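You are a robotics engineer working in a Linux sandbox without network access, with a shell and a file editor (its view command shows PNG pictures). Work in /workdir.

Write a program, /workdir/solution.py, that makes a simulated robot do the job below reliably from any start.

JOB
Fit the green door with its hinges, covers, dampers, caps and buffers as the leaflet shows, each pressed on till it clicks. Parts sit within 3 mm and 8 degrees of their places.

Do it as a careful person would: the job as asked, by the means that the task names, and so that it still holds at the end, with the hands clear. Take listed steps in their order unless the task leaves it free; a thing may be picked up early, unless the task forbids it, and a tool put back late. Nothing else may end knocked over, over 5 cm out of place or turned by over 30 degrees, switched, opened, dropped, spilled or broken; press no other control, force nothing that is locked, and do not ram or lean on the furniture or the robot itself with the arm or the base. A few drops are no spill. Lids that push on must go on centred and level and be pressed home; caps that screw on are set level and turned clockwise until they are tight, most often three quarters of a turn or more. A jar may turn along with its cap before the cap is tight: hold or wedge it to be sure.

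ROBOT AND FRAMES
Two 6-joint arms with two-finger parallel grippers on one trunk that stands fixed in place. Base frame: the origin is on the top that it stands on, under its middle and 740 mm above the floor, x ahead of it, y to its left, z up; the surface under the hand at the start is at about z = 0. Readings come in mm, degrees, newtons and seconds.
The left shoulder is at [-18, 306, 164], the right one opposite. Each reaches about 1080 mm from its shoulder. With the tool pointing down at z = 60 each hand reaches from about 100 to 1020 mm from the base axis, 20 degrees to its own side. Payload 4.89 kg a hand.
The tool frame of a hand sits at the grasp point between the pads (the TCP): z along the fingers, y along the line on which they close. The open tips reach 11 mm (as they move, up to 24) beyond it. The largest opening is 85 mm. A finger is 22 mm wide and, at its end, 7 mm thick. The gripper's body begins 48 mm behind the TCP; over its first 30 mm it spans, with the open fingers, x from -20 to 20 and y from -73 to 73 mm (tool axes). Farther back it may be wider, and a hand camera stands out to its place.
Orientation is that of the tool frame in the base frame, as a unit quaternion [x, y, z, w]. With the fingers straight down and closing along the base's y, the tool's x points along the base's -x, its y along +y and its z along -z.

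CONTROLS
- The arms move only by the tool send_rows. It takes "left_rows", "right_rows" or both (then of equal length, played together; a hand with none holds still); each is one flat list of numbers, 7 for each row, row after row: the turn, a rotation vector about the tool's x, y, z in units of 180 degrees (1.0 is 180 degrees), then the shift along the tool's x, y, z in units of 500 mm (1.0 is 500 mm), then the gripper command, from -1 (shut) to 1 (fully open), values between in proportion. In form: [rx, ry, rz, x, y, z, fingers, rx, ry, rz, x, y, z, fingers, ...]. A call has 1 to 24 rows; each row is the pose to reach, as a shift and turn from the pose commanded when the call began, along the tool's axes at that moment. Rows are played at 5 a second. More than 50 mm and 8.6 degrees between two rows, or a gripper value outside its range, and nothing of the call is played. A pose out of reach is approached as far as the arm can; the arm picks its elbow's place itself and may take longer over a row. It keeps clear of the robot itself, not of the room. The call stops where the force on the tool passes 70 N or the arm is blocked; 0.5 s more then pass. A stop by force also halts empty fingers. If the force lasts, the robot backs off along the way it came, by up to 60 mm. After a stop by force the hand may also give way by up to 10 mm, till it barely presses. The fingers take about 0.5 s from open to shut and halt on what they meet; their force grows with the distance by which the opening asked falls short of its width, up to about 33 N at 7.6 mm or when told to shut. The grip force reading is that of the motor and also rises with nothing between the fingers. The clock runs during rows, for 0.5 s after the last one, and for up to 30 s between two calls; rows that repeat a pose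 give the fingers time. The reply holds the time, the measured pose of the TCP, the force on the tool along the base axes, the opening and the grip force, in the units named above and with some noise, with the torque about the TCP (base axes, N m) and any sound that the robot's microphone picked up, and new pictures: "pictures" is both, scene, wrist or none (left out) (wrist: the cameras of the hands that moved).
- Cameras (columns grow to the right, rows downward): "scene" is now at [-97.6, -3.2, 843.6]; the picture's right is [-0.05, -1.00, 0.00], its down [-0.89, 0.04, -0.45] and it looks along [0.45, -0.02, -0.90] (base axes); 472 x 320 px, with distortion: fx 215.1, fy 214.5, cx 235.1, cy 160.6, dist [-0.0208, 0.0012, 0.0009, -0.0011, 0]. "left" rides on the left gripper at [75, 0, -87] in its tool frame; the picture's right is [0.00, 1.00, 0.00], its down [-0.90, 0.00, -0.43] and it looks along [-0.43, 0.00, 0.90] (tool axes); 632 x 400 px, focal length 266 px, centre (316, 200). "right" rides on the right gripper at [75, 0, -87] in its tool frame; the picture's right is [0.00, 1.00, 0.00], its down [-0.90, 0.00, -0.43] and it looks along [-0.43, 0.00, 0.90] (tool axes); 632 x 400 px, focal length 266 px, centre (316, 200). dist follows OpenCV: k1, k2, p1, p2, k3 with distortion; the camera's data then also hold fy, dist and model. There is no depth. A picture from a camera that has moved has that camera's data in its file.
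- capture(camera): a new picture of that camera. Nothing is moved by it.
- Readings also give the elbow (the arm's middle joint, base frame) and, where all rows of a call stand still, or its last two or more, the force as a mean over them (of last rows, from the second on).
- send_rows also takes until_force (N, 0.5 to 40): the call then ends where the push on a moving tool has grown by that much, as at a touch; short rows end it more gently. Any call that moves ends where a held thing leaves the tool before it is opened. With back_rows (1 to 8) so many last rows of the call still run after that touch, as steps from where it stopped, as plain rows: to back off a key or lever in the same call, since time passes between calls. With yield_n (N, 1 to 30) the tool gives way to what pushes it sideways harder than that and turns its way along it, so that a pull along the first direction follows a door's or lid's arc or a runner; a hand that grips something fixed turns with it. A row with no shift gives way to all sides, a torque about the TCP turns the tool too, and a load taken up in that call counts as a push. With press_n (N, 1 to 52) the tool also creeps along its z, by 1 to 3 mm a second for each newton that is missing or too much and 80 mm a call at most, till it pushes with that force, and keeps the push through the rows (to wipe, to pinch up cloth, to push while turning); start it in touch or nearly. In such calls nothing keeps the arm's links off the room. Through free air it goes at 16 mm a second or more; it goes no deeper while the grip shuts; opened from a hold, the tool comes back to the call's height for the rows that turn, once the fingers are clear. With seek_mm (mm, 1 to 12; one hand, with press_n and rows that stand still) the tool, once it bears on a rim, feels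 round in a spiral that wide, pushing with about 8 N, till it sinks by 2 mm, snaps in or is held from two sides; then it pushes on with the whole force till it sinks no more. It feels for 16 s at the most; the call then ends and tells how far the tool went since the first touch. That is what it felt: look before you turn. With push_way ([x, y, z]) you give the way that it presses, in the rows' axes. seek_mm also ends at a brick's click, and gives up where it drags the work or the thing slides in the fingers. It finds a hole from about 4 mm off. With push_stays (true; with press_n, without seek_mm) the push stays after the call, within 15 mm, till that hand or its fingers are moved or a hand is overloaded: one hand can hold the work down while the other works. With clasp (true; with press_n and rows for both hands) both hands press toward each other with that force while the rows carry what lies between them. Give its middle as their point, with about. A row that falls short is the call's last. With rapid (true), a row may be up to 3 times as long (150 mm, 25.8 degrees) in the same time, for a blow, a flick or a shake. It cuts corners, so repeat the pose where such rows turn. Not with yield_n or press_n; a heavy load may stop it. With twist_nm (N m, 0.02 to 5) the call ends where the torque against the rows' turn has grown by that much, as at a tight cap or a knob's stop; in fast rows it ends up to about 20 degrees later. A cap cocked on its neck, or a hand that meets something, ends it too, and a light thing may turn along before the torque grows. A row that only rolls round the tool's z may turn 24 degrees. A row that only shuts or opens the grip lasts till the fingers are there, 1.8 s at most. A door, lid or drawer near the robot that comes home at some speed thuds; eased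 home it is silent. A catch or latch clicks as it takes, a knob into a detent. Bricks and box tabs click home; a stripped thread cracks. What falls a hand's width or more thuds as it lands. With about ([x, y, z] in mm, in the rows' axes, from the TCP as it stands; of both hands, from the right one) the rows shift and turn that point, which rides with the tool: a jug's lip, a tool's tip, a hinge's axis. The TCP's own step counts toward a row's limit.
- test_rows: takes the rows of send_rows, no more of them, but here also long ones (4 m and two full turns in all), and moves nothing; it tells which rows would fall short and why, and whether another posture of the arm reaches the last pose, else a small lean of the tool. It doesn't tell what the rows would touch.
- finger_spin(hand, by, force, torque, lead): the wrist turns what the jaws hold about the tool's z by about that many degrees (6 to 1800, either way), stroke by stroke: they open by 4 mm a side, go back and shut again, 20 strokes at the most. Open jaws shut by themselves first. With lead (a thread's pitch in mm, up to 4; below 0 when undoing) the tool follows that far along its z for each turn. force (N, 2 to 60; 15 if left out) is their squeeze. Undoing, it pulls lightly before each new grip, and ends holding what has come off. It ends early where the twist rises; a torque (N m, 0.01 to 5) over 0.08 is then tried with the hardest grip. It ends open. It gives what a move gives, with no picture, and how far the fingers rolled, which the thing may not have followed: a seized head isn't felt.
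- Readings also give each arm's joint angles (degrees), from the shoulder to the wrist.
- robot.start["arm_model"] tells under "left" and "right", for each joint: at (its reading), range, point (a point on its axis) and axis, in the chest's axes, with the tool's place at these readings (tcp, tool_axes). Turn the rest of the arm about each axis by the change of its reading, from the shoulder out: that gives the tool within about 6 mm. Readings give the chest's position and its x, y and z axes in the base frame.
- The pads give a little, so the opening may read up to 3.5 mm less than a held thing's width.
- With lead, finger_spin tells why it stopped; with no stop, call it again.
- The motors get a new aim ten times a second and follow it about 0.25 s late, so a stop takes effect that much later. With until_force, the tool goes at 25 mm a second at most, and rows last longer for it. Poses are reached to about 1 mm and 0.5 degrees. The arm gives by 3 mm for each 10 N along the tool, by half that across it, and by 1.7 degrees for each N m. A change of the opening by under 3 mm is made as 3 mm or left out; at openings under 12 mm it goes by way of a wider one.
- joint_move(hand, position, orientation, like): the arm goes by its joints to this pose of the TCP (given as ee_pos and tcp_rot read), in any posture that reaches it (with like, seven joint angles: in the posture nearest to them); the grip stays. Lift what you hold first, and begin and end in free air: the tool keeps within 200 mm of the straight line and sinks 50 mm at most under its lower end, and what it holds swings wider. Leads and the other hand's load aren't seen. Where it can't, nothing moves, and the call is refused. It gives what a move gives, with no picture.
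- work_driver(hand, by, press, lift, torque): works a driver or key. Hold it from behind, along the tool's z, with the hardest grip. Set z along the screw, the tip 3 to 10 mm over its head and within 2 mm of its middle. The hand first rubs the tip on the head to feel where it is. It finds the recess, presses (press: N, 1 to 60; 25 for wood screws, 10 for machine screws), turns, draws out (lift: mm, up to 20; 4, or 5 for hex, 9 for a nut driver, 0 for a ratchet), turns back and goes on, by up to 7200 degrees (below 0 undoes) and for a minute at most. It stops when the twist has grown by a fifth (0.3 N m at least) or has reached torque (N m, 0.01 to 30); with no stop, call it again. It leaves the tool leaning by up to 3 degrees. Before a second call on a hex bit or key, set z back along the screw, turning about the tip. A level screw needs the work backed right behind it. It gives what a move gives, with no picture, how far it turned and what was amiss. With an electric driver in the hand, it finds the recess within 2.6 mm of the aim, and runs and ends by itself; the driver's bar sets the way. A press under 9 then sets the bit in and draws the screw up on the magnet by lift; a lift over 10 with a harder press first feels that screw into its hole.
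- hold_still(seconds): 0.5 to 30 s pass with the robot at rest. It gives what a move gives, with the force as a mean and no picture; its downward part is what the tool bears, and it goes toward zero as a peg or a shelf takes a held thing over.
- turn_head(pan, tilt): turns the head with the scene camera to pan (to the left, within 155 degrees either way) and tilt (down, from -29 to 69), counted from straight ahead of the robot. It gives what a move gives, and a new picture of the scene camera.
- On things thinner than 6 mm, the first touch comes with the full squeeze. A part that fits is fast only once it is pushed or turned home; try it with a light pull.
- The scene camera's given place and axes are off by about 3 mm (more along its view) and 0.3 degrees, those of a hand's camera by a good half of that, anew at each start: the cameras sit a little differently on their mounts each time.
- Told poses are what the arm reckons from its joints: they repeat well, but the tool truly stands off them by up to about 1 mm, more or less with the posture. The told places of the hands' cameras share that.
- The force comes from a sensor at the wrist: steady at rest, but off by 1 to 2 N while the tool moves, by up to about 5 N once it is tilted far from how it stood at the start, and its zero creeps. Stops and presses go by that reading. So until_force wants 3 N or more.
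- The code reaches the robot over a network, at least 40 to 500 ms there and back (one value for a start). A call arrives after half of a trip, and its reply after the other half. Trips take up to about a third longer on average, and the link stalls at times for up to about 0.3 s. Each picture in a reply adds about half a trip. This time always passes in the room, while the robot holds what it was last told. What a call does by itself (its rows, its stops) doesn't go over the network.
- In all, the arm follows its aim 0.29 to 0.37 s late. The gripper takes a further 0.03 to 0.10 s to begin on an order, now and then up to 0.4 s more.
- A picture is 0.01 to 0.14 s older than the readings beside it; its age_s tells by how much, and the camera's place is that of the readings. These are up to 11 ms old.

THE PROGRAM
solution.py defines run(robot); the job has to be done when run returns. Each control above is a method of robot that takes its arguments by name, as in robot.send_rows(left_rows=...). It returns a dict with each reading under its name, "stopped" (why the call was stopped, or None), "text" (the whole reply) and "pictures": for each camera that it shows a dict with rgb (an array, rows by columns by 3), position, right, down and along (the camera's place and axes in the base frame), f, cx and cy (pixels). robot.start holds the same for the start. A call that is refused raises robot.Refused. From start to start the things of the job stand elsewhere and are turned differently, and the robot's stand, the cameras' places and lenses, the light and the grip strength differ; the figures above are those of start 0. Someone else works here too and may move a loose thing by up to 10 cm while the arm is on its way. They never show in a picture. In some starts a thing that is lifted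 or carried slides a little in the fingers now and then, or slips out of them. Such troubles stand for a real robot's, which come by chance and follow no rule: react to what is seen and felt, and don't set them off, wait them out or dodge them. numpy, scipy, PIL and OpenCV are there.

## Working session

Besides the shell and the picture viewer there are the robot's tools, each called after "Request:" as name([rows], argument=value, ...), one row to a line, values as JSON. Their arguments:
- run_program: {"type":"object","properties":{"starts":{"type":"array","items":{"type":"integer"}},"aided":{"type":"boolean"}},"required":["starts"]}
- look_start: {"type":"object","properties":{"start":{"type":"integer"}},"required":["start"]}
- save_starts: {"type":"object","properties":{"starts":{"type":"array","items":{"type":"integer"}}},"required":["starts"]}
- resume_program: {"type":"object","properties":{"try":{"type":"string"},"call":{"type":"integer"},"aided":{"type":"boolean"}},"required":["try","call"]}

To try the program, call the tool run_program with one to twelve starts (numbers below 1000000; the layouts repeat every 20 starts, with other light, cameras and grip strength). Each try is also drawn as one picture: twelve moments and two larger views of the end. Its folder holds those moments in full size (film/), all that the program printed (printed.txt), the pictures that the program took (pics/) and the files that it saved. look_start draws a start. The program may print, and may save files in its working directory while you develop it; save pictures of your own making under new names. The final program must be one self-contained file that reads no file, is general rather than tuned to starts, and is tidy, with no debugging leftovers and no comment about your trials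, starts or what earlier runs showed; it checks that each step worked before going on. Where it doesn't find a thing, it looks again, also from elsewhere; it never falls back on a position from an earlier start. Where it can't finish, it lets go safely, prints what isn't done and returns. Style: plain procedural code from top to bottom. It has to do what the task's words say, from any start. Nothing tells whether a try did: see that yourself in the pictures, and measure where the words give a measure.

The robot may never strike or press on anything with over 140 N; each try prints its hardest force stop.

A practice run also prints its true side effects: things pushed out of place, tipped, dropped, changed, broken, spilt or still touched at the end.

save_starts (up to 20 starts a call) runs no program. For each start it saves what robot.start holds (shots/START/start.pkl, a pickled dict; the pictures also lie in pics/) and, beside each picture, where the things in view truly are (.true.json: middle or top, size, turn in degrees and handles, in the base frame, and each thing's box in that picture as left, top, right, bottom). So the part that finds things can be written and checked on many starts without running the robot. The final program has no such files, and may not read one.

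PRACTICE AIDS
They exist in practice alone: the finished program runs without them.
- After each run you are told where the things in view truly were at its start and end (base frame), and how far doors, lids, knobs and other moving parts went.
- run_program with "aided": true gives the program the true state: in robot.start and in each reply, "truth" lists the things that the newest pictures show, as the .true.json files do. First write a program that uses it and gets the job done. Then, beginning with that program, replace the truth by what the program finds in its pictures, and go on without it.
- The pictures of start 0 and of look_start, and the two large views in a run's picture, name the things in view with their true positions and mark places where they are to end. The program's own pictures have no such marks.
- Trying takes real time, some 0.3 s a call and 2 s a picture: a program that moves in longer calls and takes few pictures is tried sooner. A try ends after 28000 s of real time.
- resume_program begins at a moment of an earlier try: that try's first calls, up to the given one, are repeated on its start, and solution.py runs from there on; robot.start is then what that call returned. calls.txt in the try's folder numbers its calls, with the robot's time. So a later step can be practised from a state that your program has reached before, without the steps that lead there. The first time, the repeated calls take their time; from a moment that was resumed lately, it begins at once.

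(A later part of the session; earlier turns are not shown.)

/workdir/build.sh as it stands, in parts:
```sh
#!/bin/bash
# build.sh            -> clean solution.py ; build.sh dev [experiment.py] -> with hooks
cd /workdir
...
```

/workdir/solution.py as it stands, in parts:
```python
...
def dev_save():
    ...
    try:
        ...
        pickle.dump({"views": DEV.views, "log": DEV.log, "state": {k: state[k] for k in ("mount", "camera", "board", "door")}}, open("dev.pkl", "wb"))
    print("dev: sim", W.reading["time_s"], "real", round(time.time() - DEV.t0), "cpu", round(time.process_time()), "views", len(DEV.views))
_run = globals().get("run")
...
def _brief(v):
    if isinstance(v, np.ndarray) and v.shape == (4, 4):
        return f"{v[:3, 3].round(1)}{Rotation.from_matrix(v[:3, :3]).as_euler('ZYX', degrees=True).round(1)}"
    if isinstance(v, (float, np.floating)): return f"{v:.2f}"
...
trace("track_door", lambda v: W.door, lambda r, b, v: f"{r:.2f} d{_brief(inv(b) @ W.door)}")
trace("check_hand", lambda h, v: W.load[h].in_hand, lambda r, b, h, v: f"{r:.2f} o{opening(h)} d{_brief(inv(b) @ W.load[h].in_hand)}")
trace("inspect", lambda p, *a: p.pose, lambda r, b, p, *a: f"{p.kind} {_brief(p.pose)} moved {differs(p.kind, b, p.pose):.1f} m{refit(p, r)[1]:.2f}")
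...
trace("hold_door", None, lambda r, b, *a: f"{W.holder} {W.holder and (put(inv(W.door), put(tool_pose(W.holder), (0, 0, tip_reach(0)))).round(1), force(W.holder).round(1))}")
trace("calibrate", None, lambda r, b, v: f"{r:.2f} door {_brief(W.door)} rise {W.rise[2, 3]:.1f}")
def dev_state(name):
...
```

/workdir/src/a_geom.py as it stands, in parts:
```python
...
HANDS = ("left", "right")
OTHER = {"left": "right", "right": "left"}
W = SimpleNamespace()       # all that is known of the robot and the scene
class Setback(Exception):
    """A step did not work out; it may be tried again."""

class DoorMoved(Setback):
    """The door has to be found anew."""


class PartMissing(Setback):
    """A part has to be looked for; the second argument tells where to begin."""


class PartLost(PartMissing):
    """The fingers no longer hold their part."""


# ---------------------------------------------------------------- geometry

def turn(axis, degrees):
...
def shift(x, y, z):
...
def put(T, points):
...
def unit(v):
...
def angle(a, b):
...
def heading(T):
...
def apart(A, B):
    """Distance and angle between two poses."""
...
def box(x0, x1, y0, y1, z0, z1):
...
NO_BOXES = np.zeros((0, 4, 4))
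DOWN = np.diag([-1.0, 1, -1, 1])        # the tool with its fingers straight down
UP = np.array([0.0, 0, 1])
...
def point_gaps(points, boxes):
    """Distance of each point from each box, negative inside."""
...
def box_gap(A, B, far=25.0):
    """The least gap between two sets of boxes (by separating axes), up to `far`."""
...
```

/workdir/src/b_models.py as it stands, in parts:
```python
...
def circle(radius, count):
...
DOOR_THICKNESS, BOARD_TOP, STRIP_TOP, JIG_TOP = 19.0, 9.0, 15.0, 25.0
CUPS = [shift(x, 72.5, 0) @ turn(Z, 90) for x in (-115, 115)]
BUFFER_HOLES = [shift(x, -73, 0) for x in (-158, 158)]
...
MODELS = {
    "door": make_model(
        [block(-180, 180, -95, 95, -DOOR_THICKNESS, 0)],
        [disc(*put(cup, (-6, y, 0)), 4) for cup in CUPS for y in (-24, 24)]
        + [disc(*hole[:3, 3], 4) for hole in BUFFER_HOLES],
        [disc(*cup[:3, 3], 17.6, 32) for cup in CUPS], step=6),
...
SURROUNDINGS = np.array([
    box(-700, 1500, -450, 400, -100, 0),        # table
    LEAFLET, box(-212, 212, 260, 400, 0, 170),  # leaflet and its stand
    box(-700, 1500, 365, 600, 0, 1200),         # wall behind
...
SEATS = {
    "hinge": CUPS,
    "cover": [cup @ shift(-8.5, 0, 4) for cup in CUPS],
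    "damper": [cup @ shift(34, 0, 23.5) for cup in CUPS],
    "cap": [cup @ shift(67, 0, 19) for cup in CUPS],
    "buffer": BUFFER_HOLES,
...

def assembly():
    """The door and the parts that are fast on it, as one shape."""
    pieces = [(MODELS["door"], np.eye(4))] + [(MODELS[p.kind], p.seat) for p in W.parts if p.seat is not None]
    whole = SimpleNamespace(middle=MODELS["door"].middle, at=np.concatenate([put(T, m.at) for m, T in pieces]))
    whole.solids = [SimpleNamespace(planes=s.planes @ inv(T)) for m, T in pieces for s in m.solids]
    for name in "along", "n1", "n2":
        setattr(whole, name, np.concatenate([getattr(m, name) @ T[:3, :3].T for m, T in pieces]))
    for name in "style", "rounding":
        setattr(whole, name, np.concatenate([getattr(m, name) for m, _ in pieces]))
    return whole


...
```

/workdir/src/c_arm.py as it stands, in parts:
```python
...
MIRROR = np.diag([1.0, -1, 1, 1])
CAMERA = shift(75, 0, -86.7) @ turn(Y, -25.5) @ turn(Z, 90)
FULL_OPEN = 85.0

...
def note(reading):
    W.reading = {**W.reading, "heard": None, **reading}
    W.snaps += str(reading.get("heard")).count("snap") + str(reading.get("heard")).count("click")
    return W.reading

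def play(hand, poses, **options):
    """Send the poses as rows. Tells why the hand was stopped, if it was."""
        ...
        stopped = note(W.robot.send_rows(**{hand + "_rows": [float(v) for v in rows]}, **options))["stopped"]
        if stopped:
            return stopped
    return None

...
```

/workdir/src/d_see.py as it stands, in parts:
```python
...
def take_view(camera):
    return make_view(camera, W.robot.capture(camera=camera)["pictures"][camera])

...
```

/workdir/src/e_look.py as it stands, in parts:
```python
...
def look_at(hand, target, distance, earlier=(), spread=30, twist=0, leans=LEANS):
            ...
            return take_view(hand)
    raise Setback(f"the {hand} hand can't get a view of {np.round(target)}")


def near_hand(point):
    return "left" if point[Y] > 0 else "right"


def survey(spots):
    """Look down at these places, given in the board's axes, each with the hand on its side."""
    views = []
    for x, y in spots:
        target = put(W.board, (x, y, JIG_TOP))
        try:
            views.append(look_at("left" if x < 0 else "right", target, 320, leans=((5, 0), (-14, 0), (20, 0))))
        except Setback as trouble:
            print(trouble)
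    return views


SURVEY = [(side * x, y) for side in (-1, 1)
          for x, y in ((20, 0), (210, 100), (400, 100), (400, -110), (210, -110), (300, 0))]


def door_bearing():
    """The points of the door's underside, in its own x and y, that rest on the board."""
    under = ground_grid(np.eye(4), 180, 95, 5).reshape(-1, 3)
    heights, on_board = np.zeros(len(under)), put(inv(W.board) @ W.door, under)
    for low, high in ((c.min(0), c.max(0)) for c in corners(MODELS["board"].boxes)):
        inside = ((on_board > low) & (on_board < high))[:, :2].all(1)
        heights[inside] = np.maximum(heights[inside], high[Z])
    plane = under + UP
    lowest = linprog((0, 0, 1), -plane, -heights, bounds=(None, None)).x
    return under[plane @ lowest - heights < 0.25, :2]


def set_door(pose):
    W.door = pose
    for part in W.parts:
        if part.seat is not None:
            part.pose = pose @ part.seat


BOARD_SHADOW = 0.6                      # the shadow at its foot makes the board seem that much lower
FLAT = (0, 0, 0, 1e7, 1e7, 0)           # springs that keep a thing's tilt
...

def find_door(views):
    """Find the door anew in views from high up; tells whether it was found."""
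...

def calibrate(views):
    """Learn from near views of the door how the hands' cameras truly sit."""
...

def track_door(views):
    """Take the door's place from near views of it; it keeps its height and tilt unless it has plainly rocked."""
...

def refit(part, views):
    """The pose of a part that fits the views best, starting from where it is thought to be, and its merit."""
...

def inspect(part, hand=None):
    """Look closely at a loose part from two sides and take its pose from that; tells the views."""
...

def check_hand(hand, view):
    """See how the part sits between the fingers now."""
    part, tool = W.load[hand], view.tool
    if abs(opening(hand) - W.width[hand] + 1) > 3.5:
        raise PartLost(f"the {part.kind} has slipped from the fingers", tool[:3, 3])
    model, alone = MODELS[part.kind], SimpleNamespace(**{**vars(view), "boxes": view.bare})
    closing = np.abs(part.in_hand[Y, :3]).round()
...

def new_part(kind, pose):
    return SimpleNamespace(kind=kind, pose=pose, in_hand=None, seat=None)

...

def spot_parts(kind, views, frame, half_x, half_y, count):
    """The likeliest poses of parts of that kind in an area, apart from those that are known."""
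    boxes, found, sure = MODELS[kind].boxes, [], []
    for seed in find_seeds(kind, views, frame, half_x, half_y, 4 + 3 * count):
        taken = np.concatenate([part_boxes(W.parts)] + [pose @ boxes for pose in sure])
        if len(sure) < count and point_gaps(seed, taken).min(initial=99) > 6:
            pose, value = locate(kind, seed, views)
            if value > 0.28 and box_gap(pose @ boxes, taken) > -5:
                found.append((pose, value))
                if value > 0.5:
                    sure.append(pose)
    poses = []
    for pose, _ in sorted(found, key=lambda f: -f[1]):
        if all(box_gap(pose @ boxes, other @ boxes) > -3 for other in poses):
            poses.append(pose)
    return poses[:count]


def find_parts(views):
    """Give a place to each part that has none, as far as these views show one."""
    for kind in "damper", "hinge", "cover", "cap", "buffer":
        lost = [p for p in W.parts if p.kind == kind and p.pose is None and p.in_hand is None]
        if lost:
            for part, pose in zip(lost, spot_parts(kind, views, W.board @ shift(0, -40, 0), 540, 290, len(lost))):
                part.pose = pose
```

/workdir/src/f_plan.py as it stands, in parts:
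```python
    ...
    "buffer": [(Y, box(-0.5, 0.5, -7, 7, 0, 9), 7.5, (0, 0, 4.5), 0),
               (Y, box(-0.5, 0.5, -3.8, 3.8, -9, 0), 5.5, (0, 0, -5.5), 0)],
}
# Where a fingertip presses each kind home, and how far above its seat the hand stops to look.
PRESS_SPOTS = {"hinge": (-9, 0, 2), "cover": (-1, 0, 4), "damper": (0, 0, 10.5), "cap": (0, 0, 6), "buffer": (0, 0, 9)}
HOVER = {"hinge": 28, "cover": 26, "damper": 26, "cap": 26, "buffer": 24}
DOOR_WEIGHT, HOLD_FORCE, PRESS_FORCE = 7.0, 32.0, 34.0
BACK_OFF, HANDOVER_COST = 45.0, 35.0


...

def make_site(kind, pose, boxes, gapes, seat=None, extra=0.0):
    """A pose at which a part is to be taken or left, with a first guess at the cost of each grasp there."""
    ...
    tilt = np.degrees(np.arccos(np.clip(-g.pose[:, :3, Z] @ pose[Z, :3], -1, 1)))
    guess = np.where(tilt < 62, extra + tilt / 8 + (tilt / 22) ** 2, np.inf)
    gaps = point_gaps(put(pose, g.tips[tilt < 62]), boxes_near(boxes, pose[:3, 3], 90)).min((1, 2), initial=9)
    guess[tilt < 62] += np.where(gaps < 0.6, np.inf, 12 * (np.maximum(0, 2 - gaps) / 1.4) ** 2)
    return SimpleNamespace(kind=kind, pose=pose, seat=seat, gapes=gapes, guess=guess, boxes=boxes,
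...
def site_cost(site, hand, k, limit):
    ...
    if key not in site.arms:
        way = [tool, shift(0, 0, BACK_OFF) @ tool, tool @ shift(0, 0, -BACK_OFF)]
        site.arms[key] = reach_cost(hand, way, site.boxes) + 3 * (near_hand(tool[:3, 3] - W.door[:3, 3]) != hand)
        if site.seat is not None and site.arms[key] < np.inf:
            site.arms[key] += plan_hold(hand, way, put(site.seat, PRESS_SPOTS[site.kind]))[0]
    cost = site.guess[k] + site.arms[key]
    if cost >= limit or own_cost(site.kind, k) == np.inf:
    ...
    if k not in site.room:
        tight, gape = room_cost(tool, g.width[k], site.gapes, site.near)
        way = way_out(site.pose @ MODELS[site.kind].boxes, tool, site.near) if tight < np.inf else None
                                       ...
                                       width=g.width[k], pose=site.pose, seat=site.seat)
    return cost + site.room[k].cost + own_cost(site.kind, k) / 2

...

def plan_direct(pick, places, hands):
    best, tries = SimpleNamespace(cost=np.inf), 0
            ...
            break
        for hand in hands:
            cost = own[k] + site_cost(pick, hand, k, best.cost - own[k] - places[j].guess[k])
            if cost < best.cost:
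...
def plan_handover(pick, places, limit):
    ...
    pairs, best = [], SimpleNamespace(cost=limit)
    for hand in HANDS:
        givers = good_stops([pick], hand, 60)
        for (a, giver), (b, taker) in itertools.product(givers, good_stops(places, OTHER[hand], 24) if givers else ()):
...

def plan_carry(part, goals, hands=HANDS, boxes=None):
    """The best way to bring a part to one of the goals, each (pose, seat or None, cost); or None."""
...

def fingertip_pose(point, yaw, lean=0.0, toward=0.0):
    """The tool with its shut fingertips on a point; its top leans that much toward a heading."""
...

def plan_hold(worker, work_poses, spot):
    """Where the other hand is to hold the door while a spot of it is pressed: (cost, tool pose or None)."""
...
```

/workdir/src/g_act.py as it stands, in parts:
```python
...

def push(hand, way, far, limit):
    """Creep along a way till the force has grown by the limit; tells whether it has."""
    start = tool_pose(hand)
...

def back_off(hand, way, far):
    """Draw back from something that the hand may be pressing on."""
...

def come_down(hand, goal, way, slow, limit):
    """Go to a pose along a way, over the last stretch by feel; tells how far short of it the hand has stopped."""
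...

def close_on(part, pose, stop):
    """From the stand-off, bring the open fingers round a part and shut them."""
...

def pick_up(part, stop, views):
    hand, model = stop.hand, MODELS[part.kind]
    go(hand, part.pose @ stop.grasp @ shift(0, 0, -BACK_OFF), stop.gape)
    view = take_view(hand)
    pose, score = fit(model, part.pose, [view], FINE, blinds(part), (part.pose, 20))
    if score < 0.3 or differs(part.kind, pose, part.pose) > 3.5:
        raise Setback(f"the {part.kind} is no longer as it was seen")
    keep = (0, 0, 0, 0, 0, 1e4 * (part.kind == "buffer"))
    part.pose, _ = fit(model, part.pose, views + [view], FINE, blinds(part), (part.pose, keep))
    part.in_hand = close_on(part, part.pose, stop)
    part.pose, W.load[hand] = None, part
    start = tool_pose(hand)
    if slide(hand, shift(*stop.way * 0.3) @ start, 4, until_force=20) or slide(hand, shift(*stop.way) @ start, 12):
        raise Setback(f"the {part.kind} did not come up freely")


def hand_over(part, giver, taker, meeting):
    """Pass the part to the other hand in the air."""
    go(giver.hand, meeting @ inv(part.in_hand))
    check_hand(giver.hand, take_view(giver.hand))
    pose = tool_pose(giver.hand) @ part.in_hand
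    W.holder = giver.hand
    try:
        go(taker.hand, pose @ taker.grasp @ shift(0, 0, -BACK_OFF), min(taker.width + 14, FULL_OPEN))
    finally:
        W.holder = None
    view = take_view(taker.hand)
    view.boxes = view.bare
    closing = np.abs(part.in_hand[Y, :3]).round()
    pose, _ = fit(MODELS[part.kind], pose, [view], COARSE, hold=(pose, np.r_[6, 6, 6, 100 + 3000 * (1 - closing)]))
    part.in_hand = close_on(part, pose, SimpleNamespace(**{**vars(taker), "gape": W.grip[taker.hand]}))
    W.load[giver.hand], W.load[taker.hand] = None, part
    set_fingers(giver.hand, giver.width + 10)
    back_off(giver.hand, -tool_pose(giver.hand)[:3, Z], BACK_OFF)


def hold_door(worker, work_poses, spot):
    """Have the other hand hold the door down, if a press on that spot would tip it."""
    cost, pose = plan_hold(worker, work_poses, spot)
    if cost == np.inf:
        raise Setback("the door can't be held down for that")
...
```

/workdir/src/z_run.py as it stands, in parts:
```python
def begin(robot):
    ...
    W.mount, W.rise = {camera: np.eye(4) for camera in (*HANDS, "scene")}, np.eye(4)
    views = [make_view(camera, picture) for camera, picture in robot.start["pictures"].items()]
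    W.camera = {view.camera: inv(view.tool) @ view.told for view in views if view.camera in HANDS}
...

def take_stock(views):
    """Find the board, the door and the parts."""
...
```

View /workdir/w/a.png

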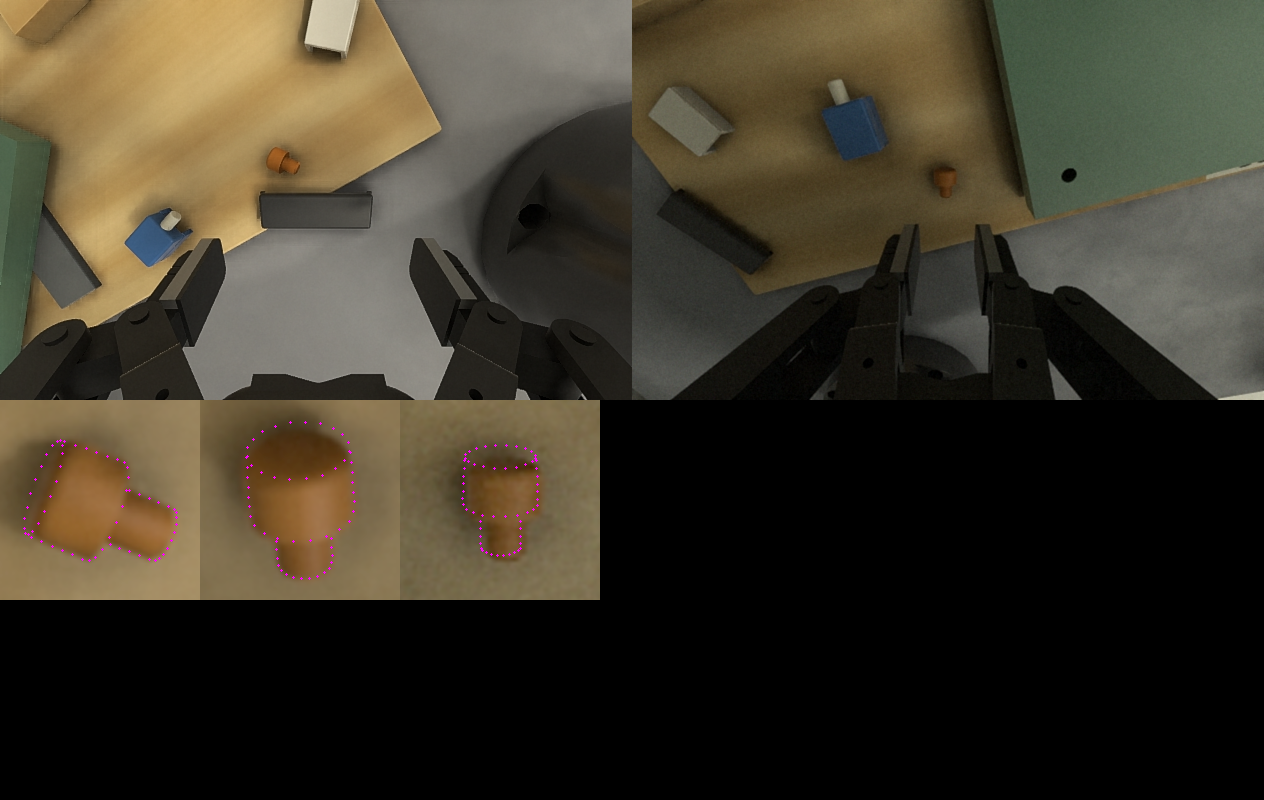

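```bash
cd /workdir && python3 - <<'E'
import re
def sub(path, old, new, count=1):
    s=open(path).read()
    assert old in s, (path, old)
    open(path,'w').write(s.replace(old,new,count))

sub('src/a_geom.py','''class PartMissing(Setback):
    """A part has to be looked for; the second argument tells where to begin."""


class PartLost(PartMissing):
    """The fingers no longer hold their part."""


''','')
sub('src/c_arm.py','CAMERA = shift(75, 0, -86.7) @ turn(Y, -25.5) @ turn(Z, 90)\n','')
sub('src/b_models.py','shift(67, 0, 19)','shift(68, 0, 18.5)')
sub('src/b_models.py','shift(-8.5, 0, 4)','shift(-8.5, 0, 4.3)')
sub('src/c_arm.py','''def play(hand, poses, **options):''','''def check_grip(hand):
    """Notice when a part is no longer between the fingers."""
    part = W.load[hand]
    if part is not None and opening(hand) < min(W.width[hand] - 4, 5):
        part.near, part.in_hand, W.load[hand] = tool_pose(hand)[:3, 3], None, None
        raise Setback(f"the {part.kind} has slipped from the fingers")


def play(hand, poses, **options):''')
sub('src/c_arm.py','''        if stopped:
            return stopped
    return None''','''        check_grip(hand)
        if stopped:
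            return stopped
    return None''')
sub('src/d_see.py','''    return make_view(camera, W.robot.capture(camera=camera)["pictures"][camera])''','''    return make_view(camera, note(W.robot.capture(camera=camera))["pictures"][camera])''')
sub('src/b_models.py','''def assembly():
    """The door and the parts that are fast on it, as one shape."""
    pieces = [(MODELS["door"], np.eye(4))] + [(MODELS[p.kind], p.seat) for p in W.parts if p.seat is not None]
    whole = SimpleNamespace(middle=MODELS["door"].middle, at=np.concatenate([put(T, m.at) for m, T in pieces]))
    whole.solids = [SimpleNamespace(planes=s.planes @ inv(T)) for m, T in pieces for s in m.solids]
    for name in "along", "n1", "n2":
        setattr(whole, name, np.concatenate([getattr(m, name) @ T[:3, :3].T for m, T in pieces]))
    for name in "style", "rounding":
        setattr(whole, name, np.concatenate([getattr(m, name) for m, _ in pieces]))
    return whole
''','''def assembly(middle=MODELS["door"].middle, radius=np.inf):
    """The door and the parts that are fast on it, as one shape, with its edges within a radius of a point."""
    pieces = [(MODELS["door"], np.eye(4))] + [(MODELS[p.kind], p.seat) for p in W.parts if p.seat is not None]
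    points = np.concatenate([put(T, m.at) for m, T in pieces])
    near = norm(points - middle, axis=1) < radius
    whole = SimpleNamespace(middle=middle, at=points[near])
    whole.solids = [SimpleNamespace(planes=s.planes @ inv(T)) for m, T in pieces for s in m.solids]
    for name in "along", "n1", "n2":
        setattr(whole, name, np.concatenate([getattr(m, name) @ T[:3, :3].T for m, T in pieces])[near])
    for name in "style", "rounding":
        setattr(whole, name, np.concatenate([getattr(m, name) for m, _ in pieces])[near])
    return whole


def free_seats(kind):
    taken = [p.seat[:3, 3] for p in W.parts if p.kind == kind and p.seat is not None]
    return [seat for seat in SEATS[kind] if all(norm(seat[:3, 3] - point) > 20 for point in taken)]
''')

# ---- looking
sub('src/e_look.py','''def near_hand(point):
    return "left" if point[Y] > 0 else "right"


def survey(spots):
    """Look down at these places, given in the board's axes, each with the hand on its side."""
    views = []
    for x, y in spots:
        target = put(W.board, (x, y, JIG_TOP))
        try:
            views.append(look_at("left" if x < 0 else "right", target, 320, leans=((5, 0), (-14, 0), (20, 0))))
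        except Setback as trouble:
            print(trouble)
    return views
''','''def near_hand(point):
    return "left" if point[Y] > W.board[Y, 3] else "right"


def lookers(point):
    """The hands whose cameras may be sent to a point, the nearer one first."""
    return [hand for hand in (near_hand(point), OTHER[near_hand(point)]) if W.load[hand] is None]


def look_round(hands, target, distance, count, spread=35):
    """Pictures of a place from several sides, by the first of the hands that can take them."""
    views = []
    for hand in hands:
        with contextlib.suppress(NoView):
            while len(views) < count:
                views.append(look_at(hand, target, distance, views, spread))
    if not views:
        raise NoView(f"neither hand can get a view of {np.round(target)}")
    return views


def glance(hand, pose):
    """A picture from higher up and aside, with the hand turned as it is at that pose."""
    extra, boxes = hand_balls(opening(hand), W.load[hand]), scene_boxes()
    for x, y, up in (-60, 0, 70), (-35, 0, 60), (0, 45, 50), (0, -45, 50), (0, 0, 60):
        q = solve_arm(hand, shift(0, 0, up) @ pose @ shift(x, y, 0))
        if q is not None and arm_gap(hand, q, extra, boxes, standing_balls(OTHER[hand])) > 12:
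            travel(hand, q)
            break
    return take_view(hand)


def survey(spots, distance=320):
    """Look down at these places, given in the board's axes."""
    views = []
    for x, y in spots:
        target = put(W.board, (x, y, JIG_TOP))
        with contextlib.suppress(NoView):
            views.append(look_at(lookers(target)[0], target, distance, leans=((5, 0), (-14, 0), (20, 0))))
    return views
''')
sub('src/e_look.py','''    raise Setback(f"the {hand} hand can't get a view of {np.round(target)}")''','''    raise NoView(f"the {hand} hand can't get a view of {np.round(target)}")''')
sub('src/a_geom.py','''class DoorMoved(Setback):
    """The door has to be found anew."""
''','''class NoView(Setback):
    """No camera can be brought to where it would see a place."""
''')
s=open('src/e_look.py').read()
a=s.index('def track_door'); b=s.index('def refit')
s=s[:a]+'''def track_door(views, seat=None):
    """Take the door's place from near views of it; it keeps its height and tilt unless it has plainly rocked."""
    whole, loose = assembly(), part_boxes(p for p in W.parts if p.seat is None)
    pose, score = fit(whole, W.door, views, (12, 9) + COARSE, loose, (W.door, (0, 0, 3, 30, 30, 0)))
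    if angle(pose[:3, Z], W.door[:3, Z]) < (0.6 if len(views) > 1 else 1.6):
        pose, score = fit(whole, pose, views, FINE, loose, (W.door, LEVEL))
    if seat is not None:
        keep = np.add(LEVEL, (1, 1, 0, 0, 0, 300))
        pose, near = fit(assembly(seat[:3, 3], 75), pose, views, FINE[2:], loose, (pose, keep))
        score = min(score, near + 0.1)
    if score < 0.4:
        W.door_known = False
        raise Setback("the door is not where it was")
    set_door(pose)
    return score


def search_door():
    """Look for the door from high up, then take its place from near by."""
    views = survey([(-60, 0), (60, 0), (0, -110)], 340)
    if not find_door(views):
        views += survey(SURVEY)
        find_board(views)
        if not find_door(views):
            raise Setback("the door can't be found")
    for cup in CUPS:
        target = put(W.door, cup[:3, 3])
        views += look_round(lookers(target), target, 170, 2, 45)
    set_door(fit(assembly(), W.door, views, COARSE, part_boxes(p for p in W.parts if p.seat is None))[0])
    W.door_known = True


'''+s[b:]
a=s.index('def inspect'); b=s.index('def check_hand')
s=s[:a]+'''def inspect(part, hands=None):
    """Look closely at a loose part from two sides and take its pose from that; tells the views."""
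    target = middle_of(part)
    views = look_round(hands or lookers(target), target, 110 + MODELS[part.kind].radius, 2)
    found = [refit(part, views)]
    anchor = put(found[0][0] if found[0][1] > 0.3 else part.pose, SEARCH[part.kind][0])
    if found[0][1] < 0.5 or part.kind != "hinge":
        found.append(locate(part.kind, anchor, views, part))
    pose, value = max(found, key=lambda f: f[1])
    others = part_boxes(p for p in W.parts if p is not part)
    if value < 0.38 or box_gap(pose @ MODELS[part.kind].boxes, others) < -5:
        part.pose, part.near = None, target
        part.misses.append(target)
        raise Setback(f"a {part.kind} is not where it was thought to be")
    if part.kind == "buffer":
        pose = min((pose @ turn(Z, a) for a in range(180)), key=lambda T: abs(T[Z, Y]))
    part.pose, part.misses = pose, []
    return views


'''+s[b:]
s=s.replace('''    if abs(opening(hand) - W.width[hand] + 1) > 3.5:
        raise PartLost(f"the {part.kind} has slipped from the fingers", tool[:3, 3])
''','''    check_grip(hand)
''')
s=s.replace('''pose=pose, in_hand=None, seat=None)''','''pose=None, in_hand=None, seat=None, near=None, misses=[], setbacks=0)''').replace('def new_part(kind, pose):','def new_part(kind):')
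a=s.index('def spot_parts')
s=s[:a]+'''def spot_parts(kind, views, frame, half_x, half_y, count):
    """The likeliest poses of parts of that kind in an area, apart from those that are known."""
    boxes, found, sure = MODELS[kind].boxes, [], []
    misses = [point for part in W.parts if part.kind == kind for point in part.misses]
    for seed in find_seeds(kind, views, frame, half_x, half_y, 4 + 3 * count):
        taken = np.concatenate([part_boxes(W.parts)] + [pose @ boxes for pose in sure])
        if len(sure) < count and point_gaps(seed, taken).min(initial=99) > 6:
            pose, value = locate(kind, seed, views)
            if value > 0.28 and box_gap(pose @ boxes, taken) > -5:
                value *= 0.7 ** sum(norm(put(pose, MODELS[kind].middle) - point) < 15 for point in misses)
                found.append((pose, value))
                if value > 0.5:
                    sure.append(pose)
    poses = []
    for pose, value in sorted(found, key=lambda f: -f[1]):
        if value > 0.28 and all(box_gap(pose @ boxes, other @ boxes) > -3 for other in poses):
            poses.append(pose)
    return poses[:count]


def find_parts(views):
    """Give a place to each part that has none, as far as these views show one."""
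    for kind in "damper", "hinge", "cover", "cap", "buffer":
        lost = [p for p in W.parts if p.kind == kind and p.pose is None and p.in_hand is None]
        if lost:
            for part, pose in zip(lost, spot_parts(kind, views, W.board @ shift(0, -40, 0), 540, 290, len(lost))):
                part.pose = pose


def search_part(part):
    """Look for a part round where it was last, then all over, then all over from other places."""
    if part.near is not None and len(part.misses) < 3:
        target = np.r_[part.near[:2], JIG_TOP]
        with contextlib.suppress(NoView):
            views = look_round(lookers(target), target, 260, 4)
            part.pose = next(iter(spot_parts(part.kind, views, shift(*target[:2], 0), 180, 180, 1)), None)
    if part.pose is None:
        find_parts(survey(SURVEY))
    if part.pose is None:
        spots = [(side * x, y) for side in (-1, 1) for y, row in ((-250, (450, 280, 90)), (-60, (90, 280, 470)),
                                                                  (150, (470, 280, 90))) for x in row]
        find_parts(survey(spots + W.random.uniform(-35, 35, (len(spots), 2)), 250))
    if part.pose is None:
        part.setbacks += 3
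        raise Setback(f"a {part.kind} can't be found")
'''
s=s.replace('''def find_door(views):''','''def find_board(views):
    rough = rough_board(views)
    level = shift(*W.board[:2, 3], 0) @ turn(Z, heading(W.board))
    door = NO_BOXES if W.door is None else W.door @ MODELS["door"].boxes
    fits = [fit(MODELS["board"], start, views, (9, 7) + COARSE, door, (start, LEVEL))
            for start in (level, rough) if start is not None]
    W.board = max(fits, key=lambda found: found[1])[0]


def find_door(views):''')
s=s.replace('''    set_door(pose)
    return score > 0.3
''','''    if score > 0.3:
        set_door(pose)
    return score > 0.3
''')
open('src/e_look.py','w').write(s)

# ---- planning
s=open('src/f_plan.py').read()
s=s.replace('''               (Y, box(-0.5, 0.5, -3.8, 3.8, -9, 0), 5.5, (0, 0, -5.5), 0)],''','''               (Y, box(-0.5, 0.5, -3.8, 3.8, -9, 0), 5.5, (0, 0, -5.5), 0),
               (Z, box(-3.2, 3.2, -3.2, 3.2, -9, 9), 36, (0, 0, 0), 6)],''')
s=s.replace('''# Where a fingertip presses each kind home, and how far above its seat the hand stops to look.
''','''# Where a fingertip presses each kind home, and with about what force it clicks.
''')
s=s.replace('''HOVER = {"hinge": 28, "cover": 26, "damper": 26, "cap": 26, "buffer": 24}
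DOOR_WEIGHT, HOLD_FORCE, PRESS_FORCE = 7.0, 32.0, 34.0
BACK_OFF, HANDOVER_COST = 45.0, 35.0
''','''CLICK_FORCE = {"hinge": 22, "cover": 18, "damper": 16, "cap": 8, "buffer": 14}
DOOR_WEIGHT, HOLD_FORCES = 7.0, (16, 26, 38, 50)
HOVER, BACK_OFF, HANDOVER_COST = 26.0, 45.0, 35.0
''')
s=s.replace('''def make_site(kind, pose, boxes, gapes, seat=None, extra=0.0):''','''def lean_cost(tilt):
    return np.where(tilt < 64, tilt / 8 + (tilt / 22) ** 2, np.inf)


def arm_cost(hand, tool, boxes, kind, seat):
    """The cost of a hand's coming to a tool pose, and at a seat that of the other's holding the door."""
    way = [tool, shift(0, 0, BACK_OFF) @ tool, tool @ shift(0, 0, -BACK_OFF)]
    across = abs(tool[Y, 3] - W.board[Y, 3]) / 40 * (near_hand(tool[:3, 3]) != hand)
    cost = reach_cost(hand, way, boxes) + across
    return cost if seat is None or cost == np.inf else cost + plan_hold(hand, way, kind, seat)[0]


def make_stop(kind, pose, seat, grasp, width, gapes, near):
    """What it takes to get the fingers to a part at a pose, and away again."""
    tool = pose @ grasp
    tight, gape = room_cost(tool, width, gapes, near)
    way = way_out(pose @ MODELS[kind].boxes, tool, near) if tight < np.inf else None
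    return SimpleNamespace(cost=np.inf if way is None else tight, gape=gape, way=way, grasp=grasp, width=width,
                           pose=pose, seat=seat, lift=0 if seat is None else (inv(W.door @ seat) @ pose)[Z, 3])


def make_site(kind, pose, boxes, gapes, seat=None, extra=0.0):''')
s=s.replace('''    guess = np.where(tilt < 62, extra + tilt / 8 + (tilt / 22) ** 2, np.inf)
    gaps = point_gaps(put(pose, g.tips[tilt < 62]), boxes_near(boxes, pose[:3, 3], 90)).min((1, 2), initial=9)
    guess[tilt < 62] += ''','''    guess = extra + lean_cost(tilt)
    gaps = point_gaps(put(pose, g.tips[guess < np.inf]), boxes_near(boxes, pose[:3, 3], 90)).min((1, 2), initial=9)
    guess[guess < np.inf] += ''')
a=s.index('        way = [tool, shift(0, 0, BACK_OFF) @ tool, tool @ shift(0, 0, -BACK_OFF)]\n        site.arms'); b=s.index('    cost = site.guess[k] + site.arms[key]')
s=s[:a]+'        site.arms[key] = arm_cost(hand, tool, site.boxes, site.kind, site.seat)\n'+s[b:]
a=s.index('        tight, gape = room_cost(tool, g.width[k]'); b=s.index('    return cost + site.room[k].cost')
s=s[:a]+'        site.room[k] = make_stop(site.kind, site.pose, site.seat, g.pose[k], g.width[k], site.gapes, site.near)\n'+s[b:]
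a=s.index('def plan_carry'); b=s.index('def fingertip_pose')
s=s[:a]+'''def plan_carry(part, goals):
    """The best way to bring a part to one of the goals, each (pose, seat or None, cost); or None."""
    boxes = scene_boxes(part)
    pick = make_site(part.kind, part.pose, boxes, PICK_GAPES)
    pick.guess += W.random.uniform(0, 3 * part.setbacks, len(pick.guess))
    places = [make_site(part.kind, pose, boxes, RELEASE_GAPES, seat, cost) for pose, seat, cost in goals]
    best = plan_direct(pick, places)
    if best.cost > HANDOVER_COST + 15:
        best = min(best, plan_handover(pick, places, best.cost), key=lambda plan: plan.cost)
    return best if best.cost < np.inf else None


def plan_leave(hand, goals):
    """At which of the goals a hand can best leave its part, held as it is; or None."""
    part, boxes, best = W.load[hand], scene_boxes(), (np.inf, None)
    for pose, seat, cost in goals:
        tool = pose @ inv(part.in_hand)
        cost += lean_cost(angle(tool[:3, Z], -UP))
        if cost < best[0]:
            stop = make_stop(part.kind, pose, seat, inv(part.in_hand), W.width[hand], RELEASE_GAPES,
                             boxes_near(boxes, pose[:3, 3], 230))
            cost += stop.cost
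        if cost < best[0]:
            cost += arm_cost(hand, tool, boxes, part.kind, seat)
        if cost < best[0]:
            best = cost, SimpleNamespace(hand=hand, **vars(stop))
    return best[1]


def seat_goals(kind):
    """The free seats for a kind. A buffer may be let go with its stem part way in."""
    lifts = ((0, 0), (3, 3), (5, 7)) if kind == "buffer" else ((0, 0),)
    return [(W.door @ seat @ twin @ shift(0, 0, lift), seat @ twin, cost) for seat in free_seats(kind)
            for twin in twins(kind)[::3 if kind == "buffer" else 1] for lift, cost in lifts]


def work_boxes():
    """The room that the work on the hinges needs beside the door."""
    return W.door @ np.array(CUPS) @ box(0, 90, -15, 15, -40, 40)


def rest_goals(part, lying, on_door):
    """Places with room all round to lay a part down: best upright, else on its side or as it was lying."""
    model, start = MODELS[part.kind], lying[:3, 3]
    things = np.concatenate([W.board @ SURROUNDINGS[1:], W.board @ BOARD_BOXES[1:], work_boxes(),
                             part_boxes(p for p in W.parts if p is not part)])
    grounds = [(W.board @ shift(0, 0, BOARD_TOP), 385 - model.radius, 135 - model.radius,
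                np.concatenate([things, W.door @ MODELS["door"].boxes])),
               (W.board @ shift(0, -215, 0), 300, 20, np.concatenate([things, W.door @ MODELS["door"].boxes, HEAD_POST]))]
    if on_door:
        grounds.append((W.door @ shift(0, -15, 0), 100, 20, things[point_gaps(W.door[:3, 3], things) > 26]))
    attitudes = [(turn(Y, 93), 0)] if part.kind == "buffer" else [(np.eye(4), 0), (shift(*-start) @ lying, 40)]
    if part.kind in ("damper", "cap") and lying[Z, Z] < -0.5:
        attitudes += [(turn(X, 90), 20), (turn(X, -90), 20)]
    spots = []
    for ground, half_x, half_y, boxes in grounds:
        points = ground_grid(ground, half_x, half_y, 20).reshape(-1, 3)
        room = point_gaps(points + 5 * UP, boxes).min(1) - model.radius
        reach = norm(np.abs(points[:, :2]) - SHOULDER[:2], axis=1)
        costs = (np.maximum(0, 55 - room) / 3 + np.maximum(0, 330 - reach) / 20 + norm(points - start, axis=1) / 50
                 + np.maximum(0, 230 - points[:, X]) / 10 + W.random.uniform(0, 2, len(points)))
        for _ in range(2):
            k = costs.argmin()
            if room[k] > 8:
                spots.append((costs[k], points[k], ground))
            costs[norm(points - points[k], axis=1) < 120] = np.inf
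    goals = []
    for cost, point, ground in sorted(spots, key=lambda spot: spot[0])[:3]:
        for (attitude, more), yaw in itertools.product(attitudes, np.arange(0, 360, 45) + W.random.uniform(0, 45)):
            pose = turn(Z, yaw) @ attitude @ shift(*-model.middle)
            pose = shift(*point - ground[:3, 3]) @ ground @ shift(0, 0, 0.5 - put(pose, model.points)[:, Z].min()) @ pose
            goals.append((pose, None, cost + more))
    return goals


def steadiness(kind, seat, holds, force):
    """How far inside its bearing the load on the door stays, when it is held at points and a part is pressed on."""
    if W.bearing is None or differs("door", W.bearing[0], W.door) > 2:
        points = door_bearing()
        W.bearing = W.door, ConvexHull(np.concatenate([points + c for c in circle(1, 4)])).equations
    spot = put(seat, PRESS_SPOTS[kind])[:2]
    loads = [(force * holds + push * spot) / (DOOR_WEIGHT + force + push) for push in (0, 1.2 * CLICK_FORCE[kind] + 3)]
    return -(np.array(loads) @ W.bearing[1][:, :2].T + W.bearing[1][:, 2]).max((0, 2))


'''+s[b:]
s=s.replace('def plan_direct(pick, places, hands):','def plan_direct(pick, places):').replace('''        for hand in hands:
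            cost = own[k] +''','''        for hand in HANDS:
            cost = own[k] +''')
a=s.index('def plan_hold'); 
s=s[:a]+'''def plan_hold(worker, work_poses, kind, seat):
    """How the other hand is to hold the door while a part is pressed on: (cost, tool pose or None, force)."""
    if steadiness(kind, seat, np.zeros((1, 2)), 0)[0] > 14:
        return 0, None, 0
    hand, boxes, extra = OTHER[worker], scene_boxes(), hand_balls(0)
    middles, radii = arm_balls(worker, np.array([solve_arm(worker, T) for T in work_poses]), hand_balls(60))
    work = middles.reshape(-1, 3), np.tile(radii, len(work_poses))
    holds = ground_grid(np.eye(4), 160, 80, 20).reshape(-1, 3)
    margins = np.array([steadiness(kind, seat, holds[:, :2], force) for force in HOLD_FORCES])
    strains = np.where(margins < 3, np.inf, np.maximum(0, 28 - margins) / 3 + np.array(HOLD_FORCES)[:, None] / 12)
    points = put(W.door, holds)
    room = norm(points[:, None] - middles[0, -20:], axis=2).min(1)
    costs = strains.min(0) + np.maximum(0, 230 - room) / 25 + norm(points - W.shoulder[hand], axis=1) / 300
    holes = W.door @ np.concatenate([CUPS @ box(-18, 18, -18, 18, 0, 1), BUFFER_HOLES @ box(-1, 1, -1, 1, 0, 1)])
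    costs[(room < 70) | (point_gaps(points, np.concatenate([part_boxes(W.parts), holes])).min(1) < 26)] = np.inf
    best = np.inf, None, 0
    for _ in range(10):
        k = costs.argmin()
        if costs[k] + 0.5 >= best[0]:
            break
        away = np.degrees(np.arctan2(*(points[k] - middles[0, -20])[1::-1]))
        for lean, yaw in [(0, a) for a in range(0, 360, 45)] + list(itertools.product((15, 30), (90, 270))):
            cost = costs[k] + lean / 8
            pose = fingertip_pose(points[k], away + yaw, lean, away)
            q = solve_arm(hand, pose) if cost + 0.5 < best[0] else None
            if q is not None:
                cost += 6 * shortfall(ball_gap(*arm_balls(hand, q, extra), *work), 16, 50) + abs(q[5]) / 400
            if q is not None and cost < best[0]:
                cost += reach_cost(hand, [pose, shift(0, 0, 30) @ pose], boxes, base_balls(worker))
                if cost < best[0] and box_gap(shift(0, 0, 15) @ pose @ gripper_boxes(0), boxes) > 8:
                    best = cost, pose, HOLD_FORCES[strains[:, k].argmin()]
        costs[norm(points - points[k], axis=1) < 30] = np.inf
    return best


def plan_press(part, seat):
    """How a hand is to press on a part with its shut fingertips: (hand, tool pose at the touch), or None."""
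    boxes, best = scene_boxes(part), (np.inf, None)
    near = boxes_near(scene_boxes(), part.pose[:3, 3], 230)
    spot = put(part.pose, PRESS_SPOTS[part.kind])
    for hand, lean, yaw in itertools.product(HANDS, (0, 12, -12, 24, -24), range(0, 360, 15)):
        pose = W.door @ fingertip_pose(put(inv(W.door), spot), yaw, lean, yaw + 90)
        q = solve_arm(hand, pose)
        if q is not None and hand != W.holder:
            cost = abs(lean) / 2 + np.abs(q - posture(hand)).max() / 30 + norm(tool_pose(hand)[:3, 3] - spot) / 80
            if cost < best[0]:
                cost += 8 * shortfall(box_gap(shift(0, 0, 4 + abs(lean) / 8) @ pose @ gripper_boxes(0), near), 0.3, 3)
            if cost < best[0]:
                way = [pose, shift(0, 0, 25) @ pose]
                cost += reach_cost(hand, way, boxes, standing_balls(OTHER[hand]) if W.holder else None)
            if cost < best[0] and W.holder is None:
                cost += plan_hold(hand, way, part.kind, seat)[0]
            if cost < best[0]:
                best = cost, (hand, pose)
    return best[1]
'''
open('src/f_plan.py','w').write(s)

# ---- acting
s=open('src/g_act.py').read()
a=s.index('def push'); b=s.index('def back_off'); s=s[:a]+s[b:]
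a=s.index('def pick_up')
s=s[:a]+'''def pick_up(part, stop, views):
    hand, model = stop.hand, MODELS[part.kind]
    go(hand, part.pose @ stop.grasp @ shift(0, 0, -BACK_OFF), stop.gape)
    view = take_view(hand)
    pose, score = fit(model, part.pose, [view], COARSE[2:], blinds(part), (part.pose, 2))
    hidden = len(edges_seen(model, part.pose, view, blinds(part))[0]) < 25
    if not hidden and (score < 0.25 or differs(part.kind, pose, part.pose) > 4):
        raise Setback(f"the {part.kind} is no longer as it was seen")
    keep = (0, 0, 0, 0, 0, 1e4 * (part.kind == "buffer"))
    part.pose, _ = fit(model, part.pose, views + [view], FINE, blinds(part), (part.pose, keep))
    part.in_hand = close_on(part, part.pose, stop)
    part.lying, part.pose, W.load[hand] = part.pose, None, part
    start = tool_pose(hand)
    if slide(hand, shift(*stop.way * 0.3) @ start, 4, until_force=20) or slide(hand, shift(*stop.way) @ start, 12):
        let_go(hand, stop.gape)
        raise Setback(f"the {part.kind} did not come up freely")


def let_go(hand, gape):
    """Open the fingers and draw back; the part is taken to stay where it is."""
    part, W.load[hand] = W.load[hand], None
    part.pose, part.in_hand = tool_pose(hand) @ part.in_hand, None
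    set_fingers(hand, gape)
    back_off(hand, -tool_pose(hand)[:3, Z], BACK_OFF)


def hand_over(part, giver, taker, meeting):
    """Pass the part to the other hand in the air."""
    go(giver.hand, meeting @ inv(part.in_hand))
    check_hand(giver.hand, take_view(giver.hand))
    pose = tool_pose(giver.hand) @ part.in_hand
    W.holder = giver.hand
    try:
        go(taker.hand, pose @ taker.grasp @ shift(0, 0, -BACK_OFF), min(taker.width + 14, FULL_OPEN))
    finally:
        W.holder = None
    view = take_view(taker.hand)
    check_grip(giver.hand)
    view.boxes = view.bare
    closing = np.abs(part.in_hand[Y, :3]).round()
    pose, _ = fit(MODELS[part.kind], pose, [view], COARSE, hold=(pose, np.r_[6, 6, 6, 100 + 3000 * (1 - closing)]))
    part.in_hand = close_on(part, pose, SimpleNamespace(**{**vars(taker), "gape": W.grip[taker.hand]}))
    W.load[giver.hand], W.load[taker.hand] = None, part
    set_fingers(giver.hand, giver.width + 10)
    back_off(giver.hand, -tool_pose(giver.hand)[:3, Z], BACK_OFF)


def lay_down(part, stop):
    hand, way = stop.hand, -unit(stop.way)
    go(hand, shift(*stop.way) @ stop.pose @ inv(part.in_hand))
    check_hand(hand, take_view(hand))
    short = come_down(hand, shift(*way * 3) @ stop.pose @ inv(part.in_hand), way, 12, 4)
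    if short > 12:
        back_off(hand, -way, BACK_OFF - short)
        raise Setback(f"something is in the way where the {part.kind} was to be laid")
    let_go(hand, stop.gape)


def hold_door(worker, work_poses, kind, seat):
    """Have the other hand hold the door down, if the press would tip it."""
    if any(solve_arm(worker, pose) is None for pose in work_poses):
        raise Setback(f"the {worker} arm can't reach the seat")
    cost, pose, push = plan_hold(worker, work_poses, kind, seat)
    if cost == np.inf:
        raise Setback("the door can't be held down for that")
    if pose is None:
        return
    hand, normal = OTHER[worker], W.door[:3, Z]
    go(hand, shift(*normal * 20) @ pose, 0)
    W.holder = hand
    if not -3.5 < come_down(hand, shift(*-normal * 4) @ pose, -normal, 9, 4) - 4 < 6:
        W.door_known = False
        raise Setback("the hand did not meet the door where it was")
    way = [float(v) for v in -normal @ pose[:3, :3]]
    play(hand, [tool_pose(hand)] * 6, press_n=push, push_way=way, push_stays=True)


def leave_door():
    if W.holder is not None:
        hand, W.holder = W.holder, None
        back_off(hand, UP, 45)


def feel_in(hand, way):
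    """Feel round on a rim, with a light push, for where the part goes in."""
    pose = tool_pose(hand)
    play(hand, [pose] * 3, press_n=9, seek_mm=3, push_way=[float(v) for v in way @ pose[:3, :3]])


def press(hand, kind, zero, height):
    """Press toward the door in small steps till the part clicks, the force is ample or the door gives way."""
    way, clicks = -W.door[:3, Z], W.clicks
    for _ in range(16):
        pushing = (zero - force(hand)) @ way
        if W.clicks > clicks or pushing > (CLICK_FORCE[kind] + 14 if height() < 5 else 12) or height() < -4.5:
            return
        step = np.clip(0.25 * (CLICK_FORCE[kind] - pushing), 1, 3)
        slide(hand, shift(*way * step) @ tool_pose(hand), 1, rest=1)


def put_on(part, stop):
    """Set the part on its seat and, where the grip allows it, press it home. Tells whether it has clicked."""
    hand, seat, clicks = stop.hand, stop.seat, W.clicks

    def tool(up):
        return W.door @ seat @ shift(0, 0, up) @ inv(part.in_hand)

    def height():
        return (inv(W.door @ seat) @ tool_pose(hand) @ part.in_hand)[Z, 3]

    def look_again(views):
        check_hand(hand, views[-1])
        track_door(views, seat if len(views) > 1 else None)
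        if differs(part.kind, part.in_hand, inv(stop.grasp)) > 4 or norm((W.door @ seat - stop.pose)[:2, 3]) > 12:
            raise Setback(f"the {part.kind} or the door has shifted")

    go(hand, tool(stop.lift + BACK_OFF))
    look_again([take_view(hand)])
    hold_door(hand, [tool(stop.lift), tool(stop.lift + BACK_OFF)], part.kind, seat)
    aside = glance(hand, tool(HOVER))
    go(hand, tool(HOVER))
    look_again([aside, take_view(hand)])
    zero, down = force(hand), -W.door[:3, Z]
    come_down(hand, tool(stop.lift or -1), down, 13 - stop.lift, 4)
    if stop.lift + 2 < height() < 14 and height() > 5:
        feel_in(hand, down)
    if height() > (10 if part.kind == "hinge" else 7):
        back_off(hand, -down, BACK_OFF - height())
        raise Setback(f"the {part.kind} did not go into its seat")
    if part.kind != "hinge" and stop.lift < 1 and W.clicks == clicks:
        press(hand, part.kind, zero, height)
    ease(hand, zero)
    let_go(hand, stop.gape)
    return W.clicks > clicks


def press_home(part, seat):
    """Press a part that lies on its seat with the shut fingertips. Tells whether it has clicked."""
    plan, clicks = plan_press(part, seat), W.clicks
    if plan is None:
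        raise Setback(f"no finger can get at the {part.kind}")
    (hand, pose), up = plan, W.door[:3, Z]

    def height():
        return put(inv(W.door @ seat) @ tool_pose(hand), (0, 0, tip_reach(0)))[Z] - PRESS_SPOTS[part.kind][Z]

    go(hand, shift(*up * 22) @ pose, 0)
    if W.holder is None:
        hold_door(hand, [pose, shift(*up * 22) @ pose], part.kind, seat)
    zero, lift = force(hand), max(0, (inv(W.door @ seat) @ part.pose)[Z, 3])
    come_down(hand, shift(*-up * (lift + 2)) @ pose, -up, lift + 7, 4)
    if height() < 12:
        press(hand, part.kind, zero, height)
    back_off(hand, up, BACK_OFF)
    return W.clicks > clicks
'''
open('src/g_act.py','w').write(s)
sub('src/c_arm.py','W.snaps +=','W.clicks +=')
sub('src/e_look.py','seat=None, near=None,','seat=None, lying=None, near=None,')

open('src/z_run.py','w').write('''# ---------------------------------------------------------------- the job

def begin(robot):
    W.robot, W.reading, W.clicks, W.random = robot, {}, 0, np.random.default_rng(0)
    note(robot.start)
    W.grip = {hand: min(opening(hand), FULL_OPEN) for hand in HANDS}
    W.load, W.width, W.holder = dict.fromkeys(HANDS), dict.fromkeys(HANDS), None
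    W.board, W.door, W.door_known, W.bearing = None, None, False, None
    W.parts = [new_part(kind) for kind in KINDS for _ in SEATS[kind]]
    W.shoulder = {"left": SHOULDER, "right": put(MIRROR, SHOULDER)}
    W.mount, W.rise = {camera: np.eye(4) for camera in (*HANDS, "scene")}, np.eye(4)
    views = [make_view(camera, picture) for camera, picture in robot.start["pictures"].items()]
    W.camera = {view.camera: inv(view.tool) @ view.told for view in views if view.camera in HANDS}
    return views


def take_stock(views):
    """Find the board, the door and the parts."""
    for pan, tilt in (0, 62), (25, 55), (-25, 55), (None, None):
        W.board, W.door = rough_board(views), rough_door(views)
        if W.board is not None or pan is None:
            break
        views = views + [make_view("scene", note(W.robot.turn_head(pan=pan, tilt=tilt))["pictures"]["scene"])]
    if W.board is None:
        raise Setback("the board can't be found")
    views = survey(SURVEY)
    find_board(views)
    if not find_door(views):
        search_door()
    W.door_known = calibrate(views) > 0.4
    find_parts(views)


def hand_with(part):
    return next((hand for hand in HANDS if W.load[hand] is part), None)


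def take(part, plan, views):
    if plan.pick.hand != views[-1].camera:
        seen = part.pose
        with contextlib.suppress(NoView):
            views = inspect(part, [plan.pick.hand])
        if differs(part.kind, part.pose, seen) > 5:
            raise Setback(f"the {part.kind} is no longer as it was seen")
        part.pose = min((part.pose @ twin for twin in twins(part.kind)), key=lambda pose: apart(pose, seen)[1])
    pick_up(part, plan.pick, views)
    if plan.meeting is not None:
        hand_over(part, plan.pick, plan.place, plan.meeting)


def put_aside(part, views=None, on_door=True):
    """Bring a part to where there is room round it."""
    hand = hand_with(part)
    if hand is None:
        plan = plan_carry(part, rest_goals(part, part.pose, on_door))
        if plan is None:
            raise Setback(f"the fingers can't get at a {part.kind}")
        take(part, plan, views)
        stop = plan.place
    else:
        stop = (plan_leave(hand, rest_goals(part, part.lying, on_door))
                or plan_leave(hand, rest_goals(part, DOWN @ part.in_hand, on_door)))
        if stop is None:
            raise Setback(f"there is no place to lay the {part.kind}")
    lay_down(part, stop)


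def seat_under(part, far=3.0):
    """The free seat on which a part lies ready to be pressed, if there is one."""
    for _, seat, _ in seat_goals(part.kind):
        if any(differs(part.kind, part.pose, W.door @ seat @ shift(0, 0, up)) < far for up in (0, 2, 4)):
            return seat
    return None


def confirm(part, seat, clicked):
    """See whether a part that was pressed on sits at its place."""
    hand = min(HANDS, key=lambda hand: norm(tool_pose(hand)[:3, 3] - middle_of(part)) + 200 * (hand == W.holder))
    leave_door()
    part.pose = W.door @ seat
    view = take_view(hand)
    pose, score = fit(MODELS[part.kind], part.pose, [view], FINE, blinds(part), (part.pose, 5))
    if not clicked or score < 0.3 or differs(part.kind, pose, part.pose) > 2.5:
        track_door(inspect(part))
        if differs(part.kind, part.pose, W.door @ seat) > (4 if clicked else 2):
            raise Setback(f"the {part.kind} does not sit at its place")
        part.presses += 1
        if not clicked and part.presses < 3:
            raise Setback(f"the {part.kind} has not clicked")
    part.seat, part.pose = seat, W.door @ seat


def work_on(part):
    """Take the next steps with a part, from whatever state it is in."""
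    if not W.door_known:
        search_door()
    hand = hand_with(part)
    if hand is not None:
        check_hand(hand, take_view(hand))
        stop = plan_leave(hand, seat_goals(part.kind)) if part.setbacks % 3 else None
        if stop is None:
            return put_aside(part)
    else:
        if part.pose is None:
            search_part(part)
        views = inspect(part)
        seat = seat_under(part)
        if seat is not None and part.setbacks % 4 != 3:
            return confirm(part, seat, press_home(part, seat))
        plan = plan_carry(part, seat_goals(part.kind))
        if plan is None:
            part.setbacks += 1
            return put_aside(part, views)
        take(part, plan, views)
        stop = plan.place
    confirm(part, stop.seat, put_on(part, stop) or press_home(part, stop.seat))


def clear_work_room():
    """Move those parts away that the hinges would come to lie over."""
    for part in W.parts:
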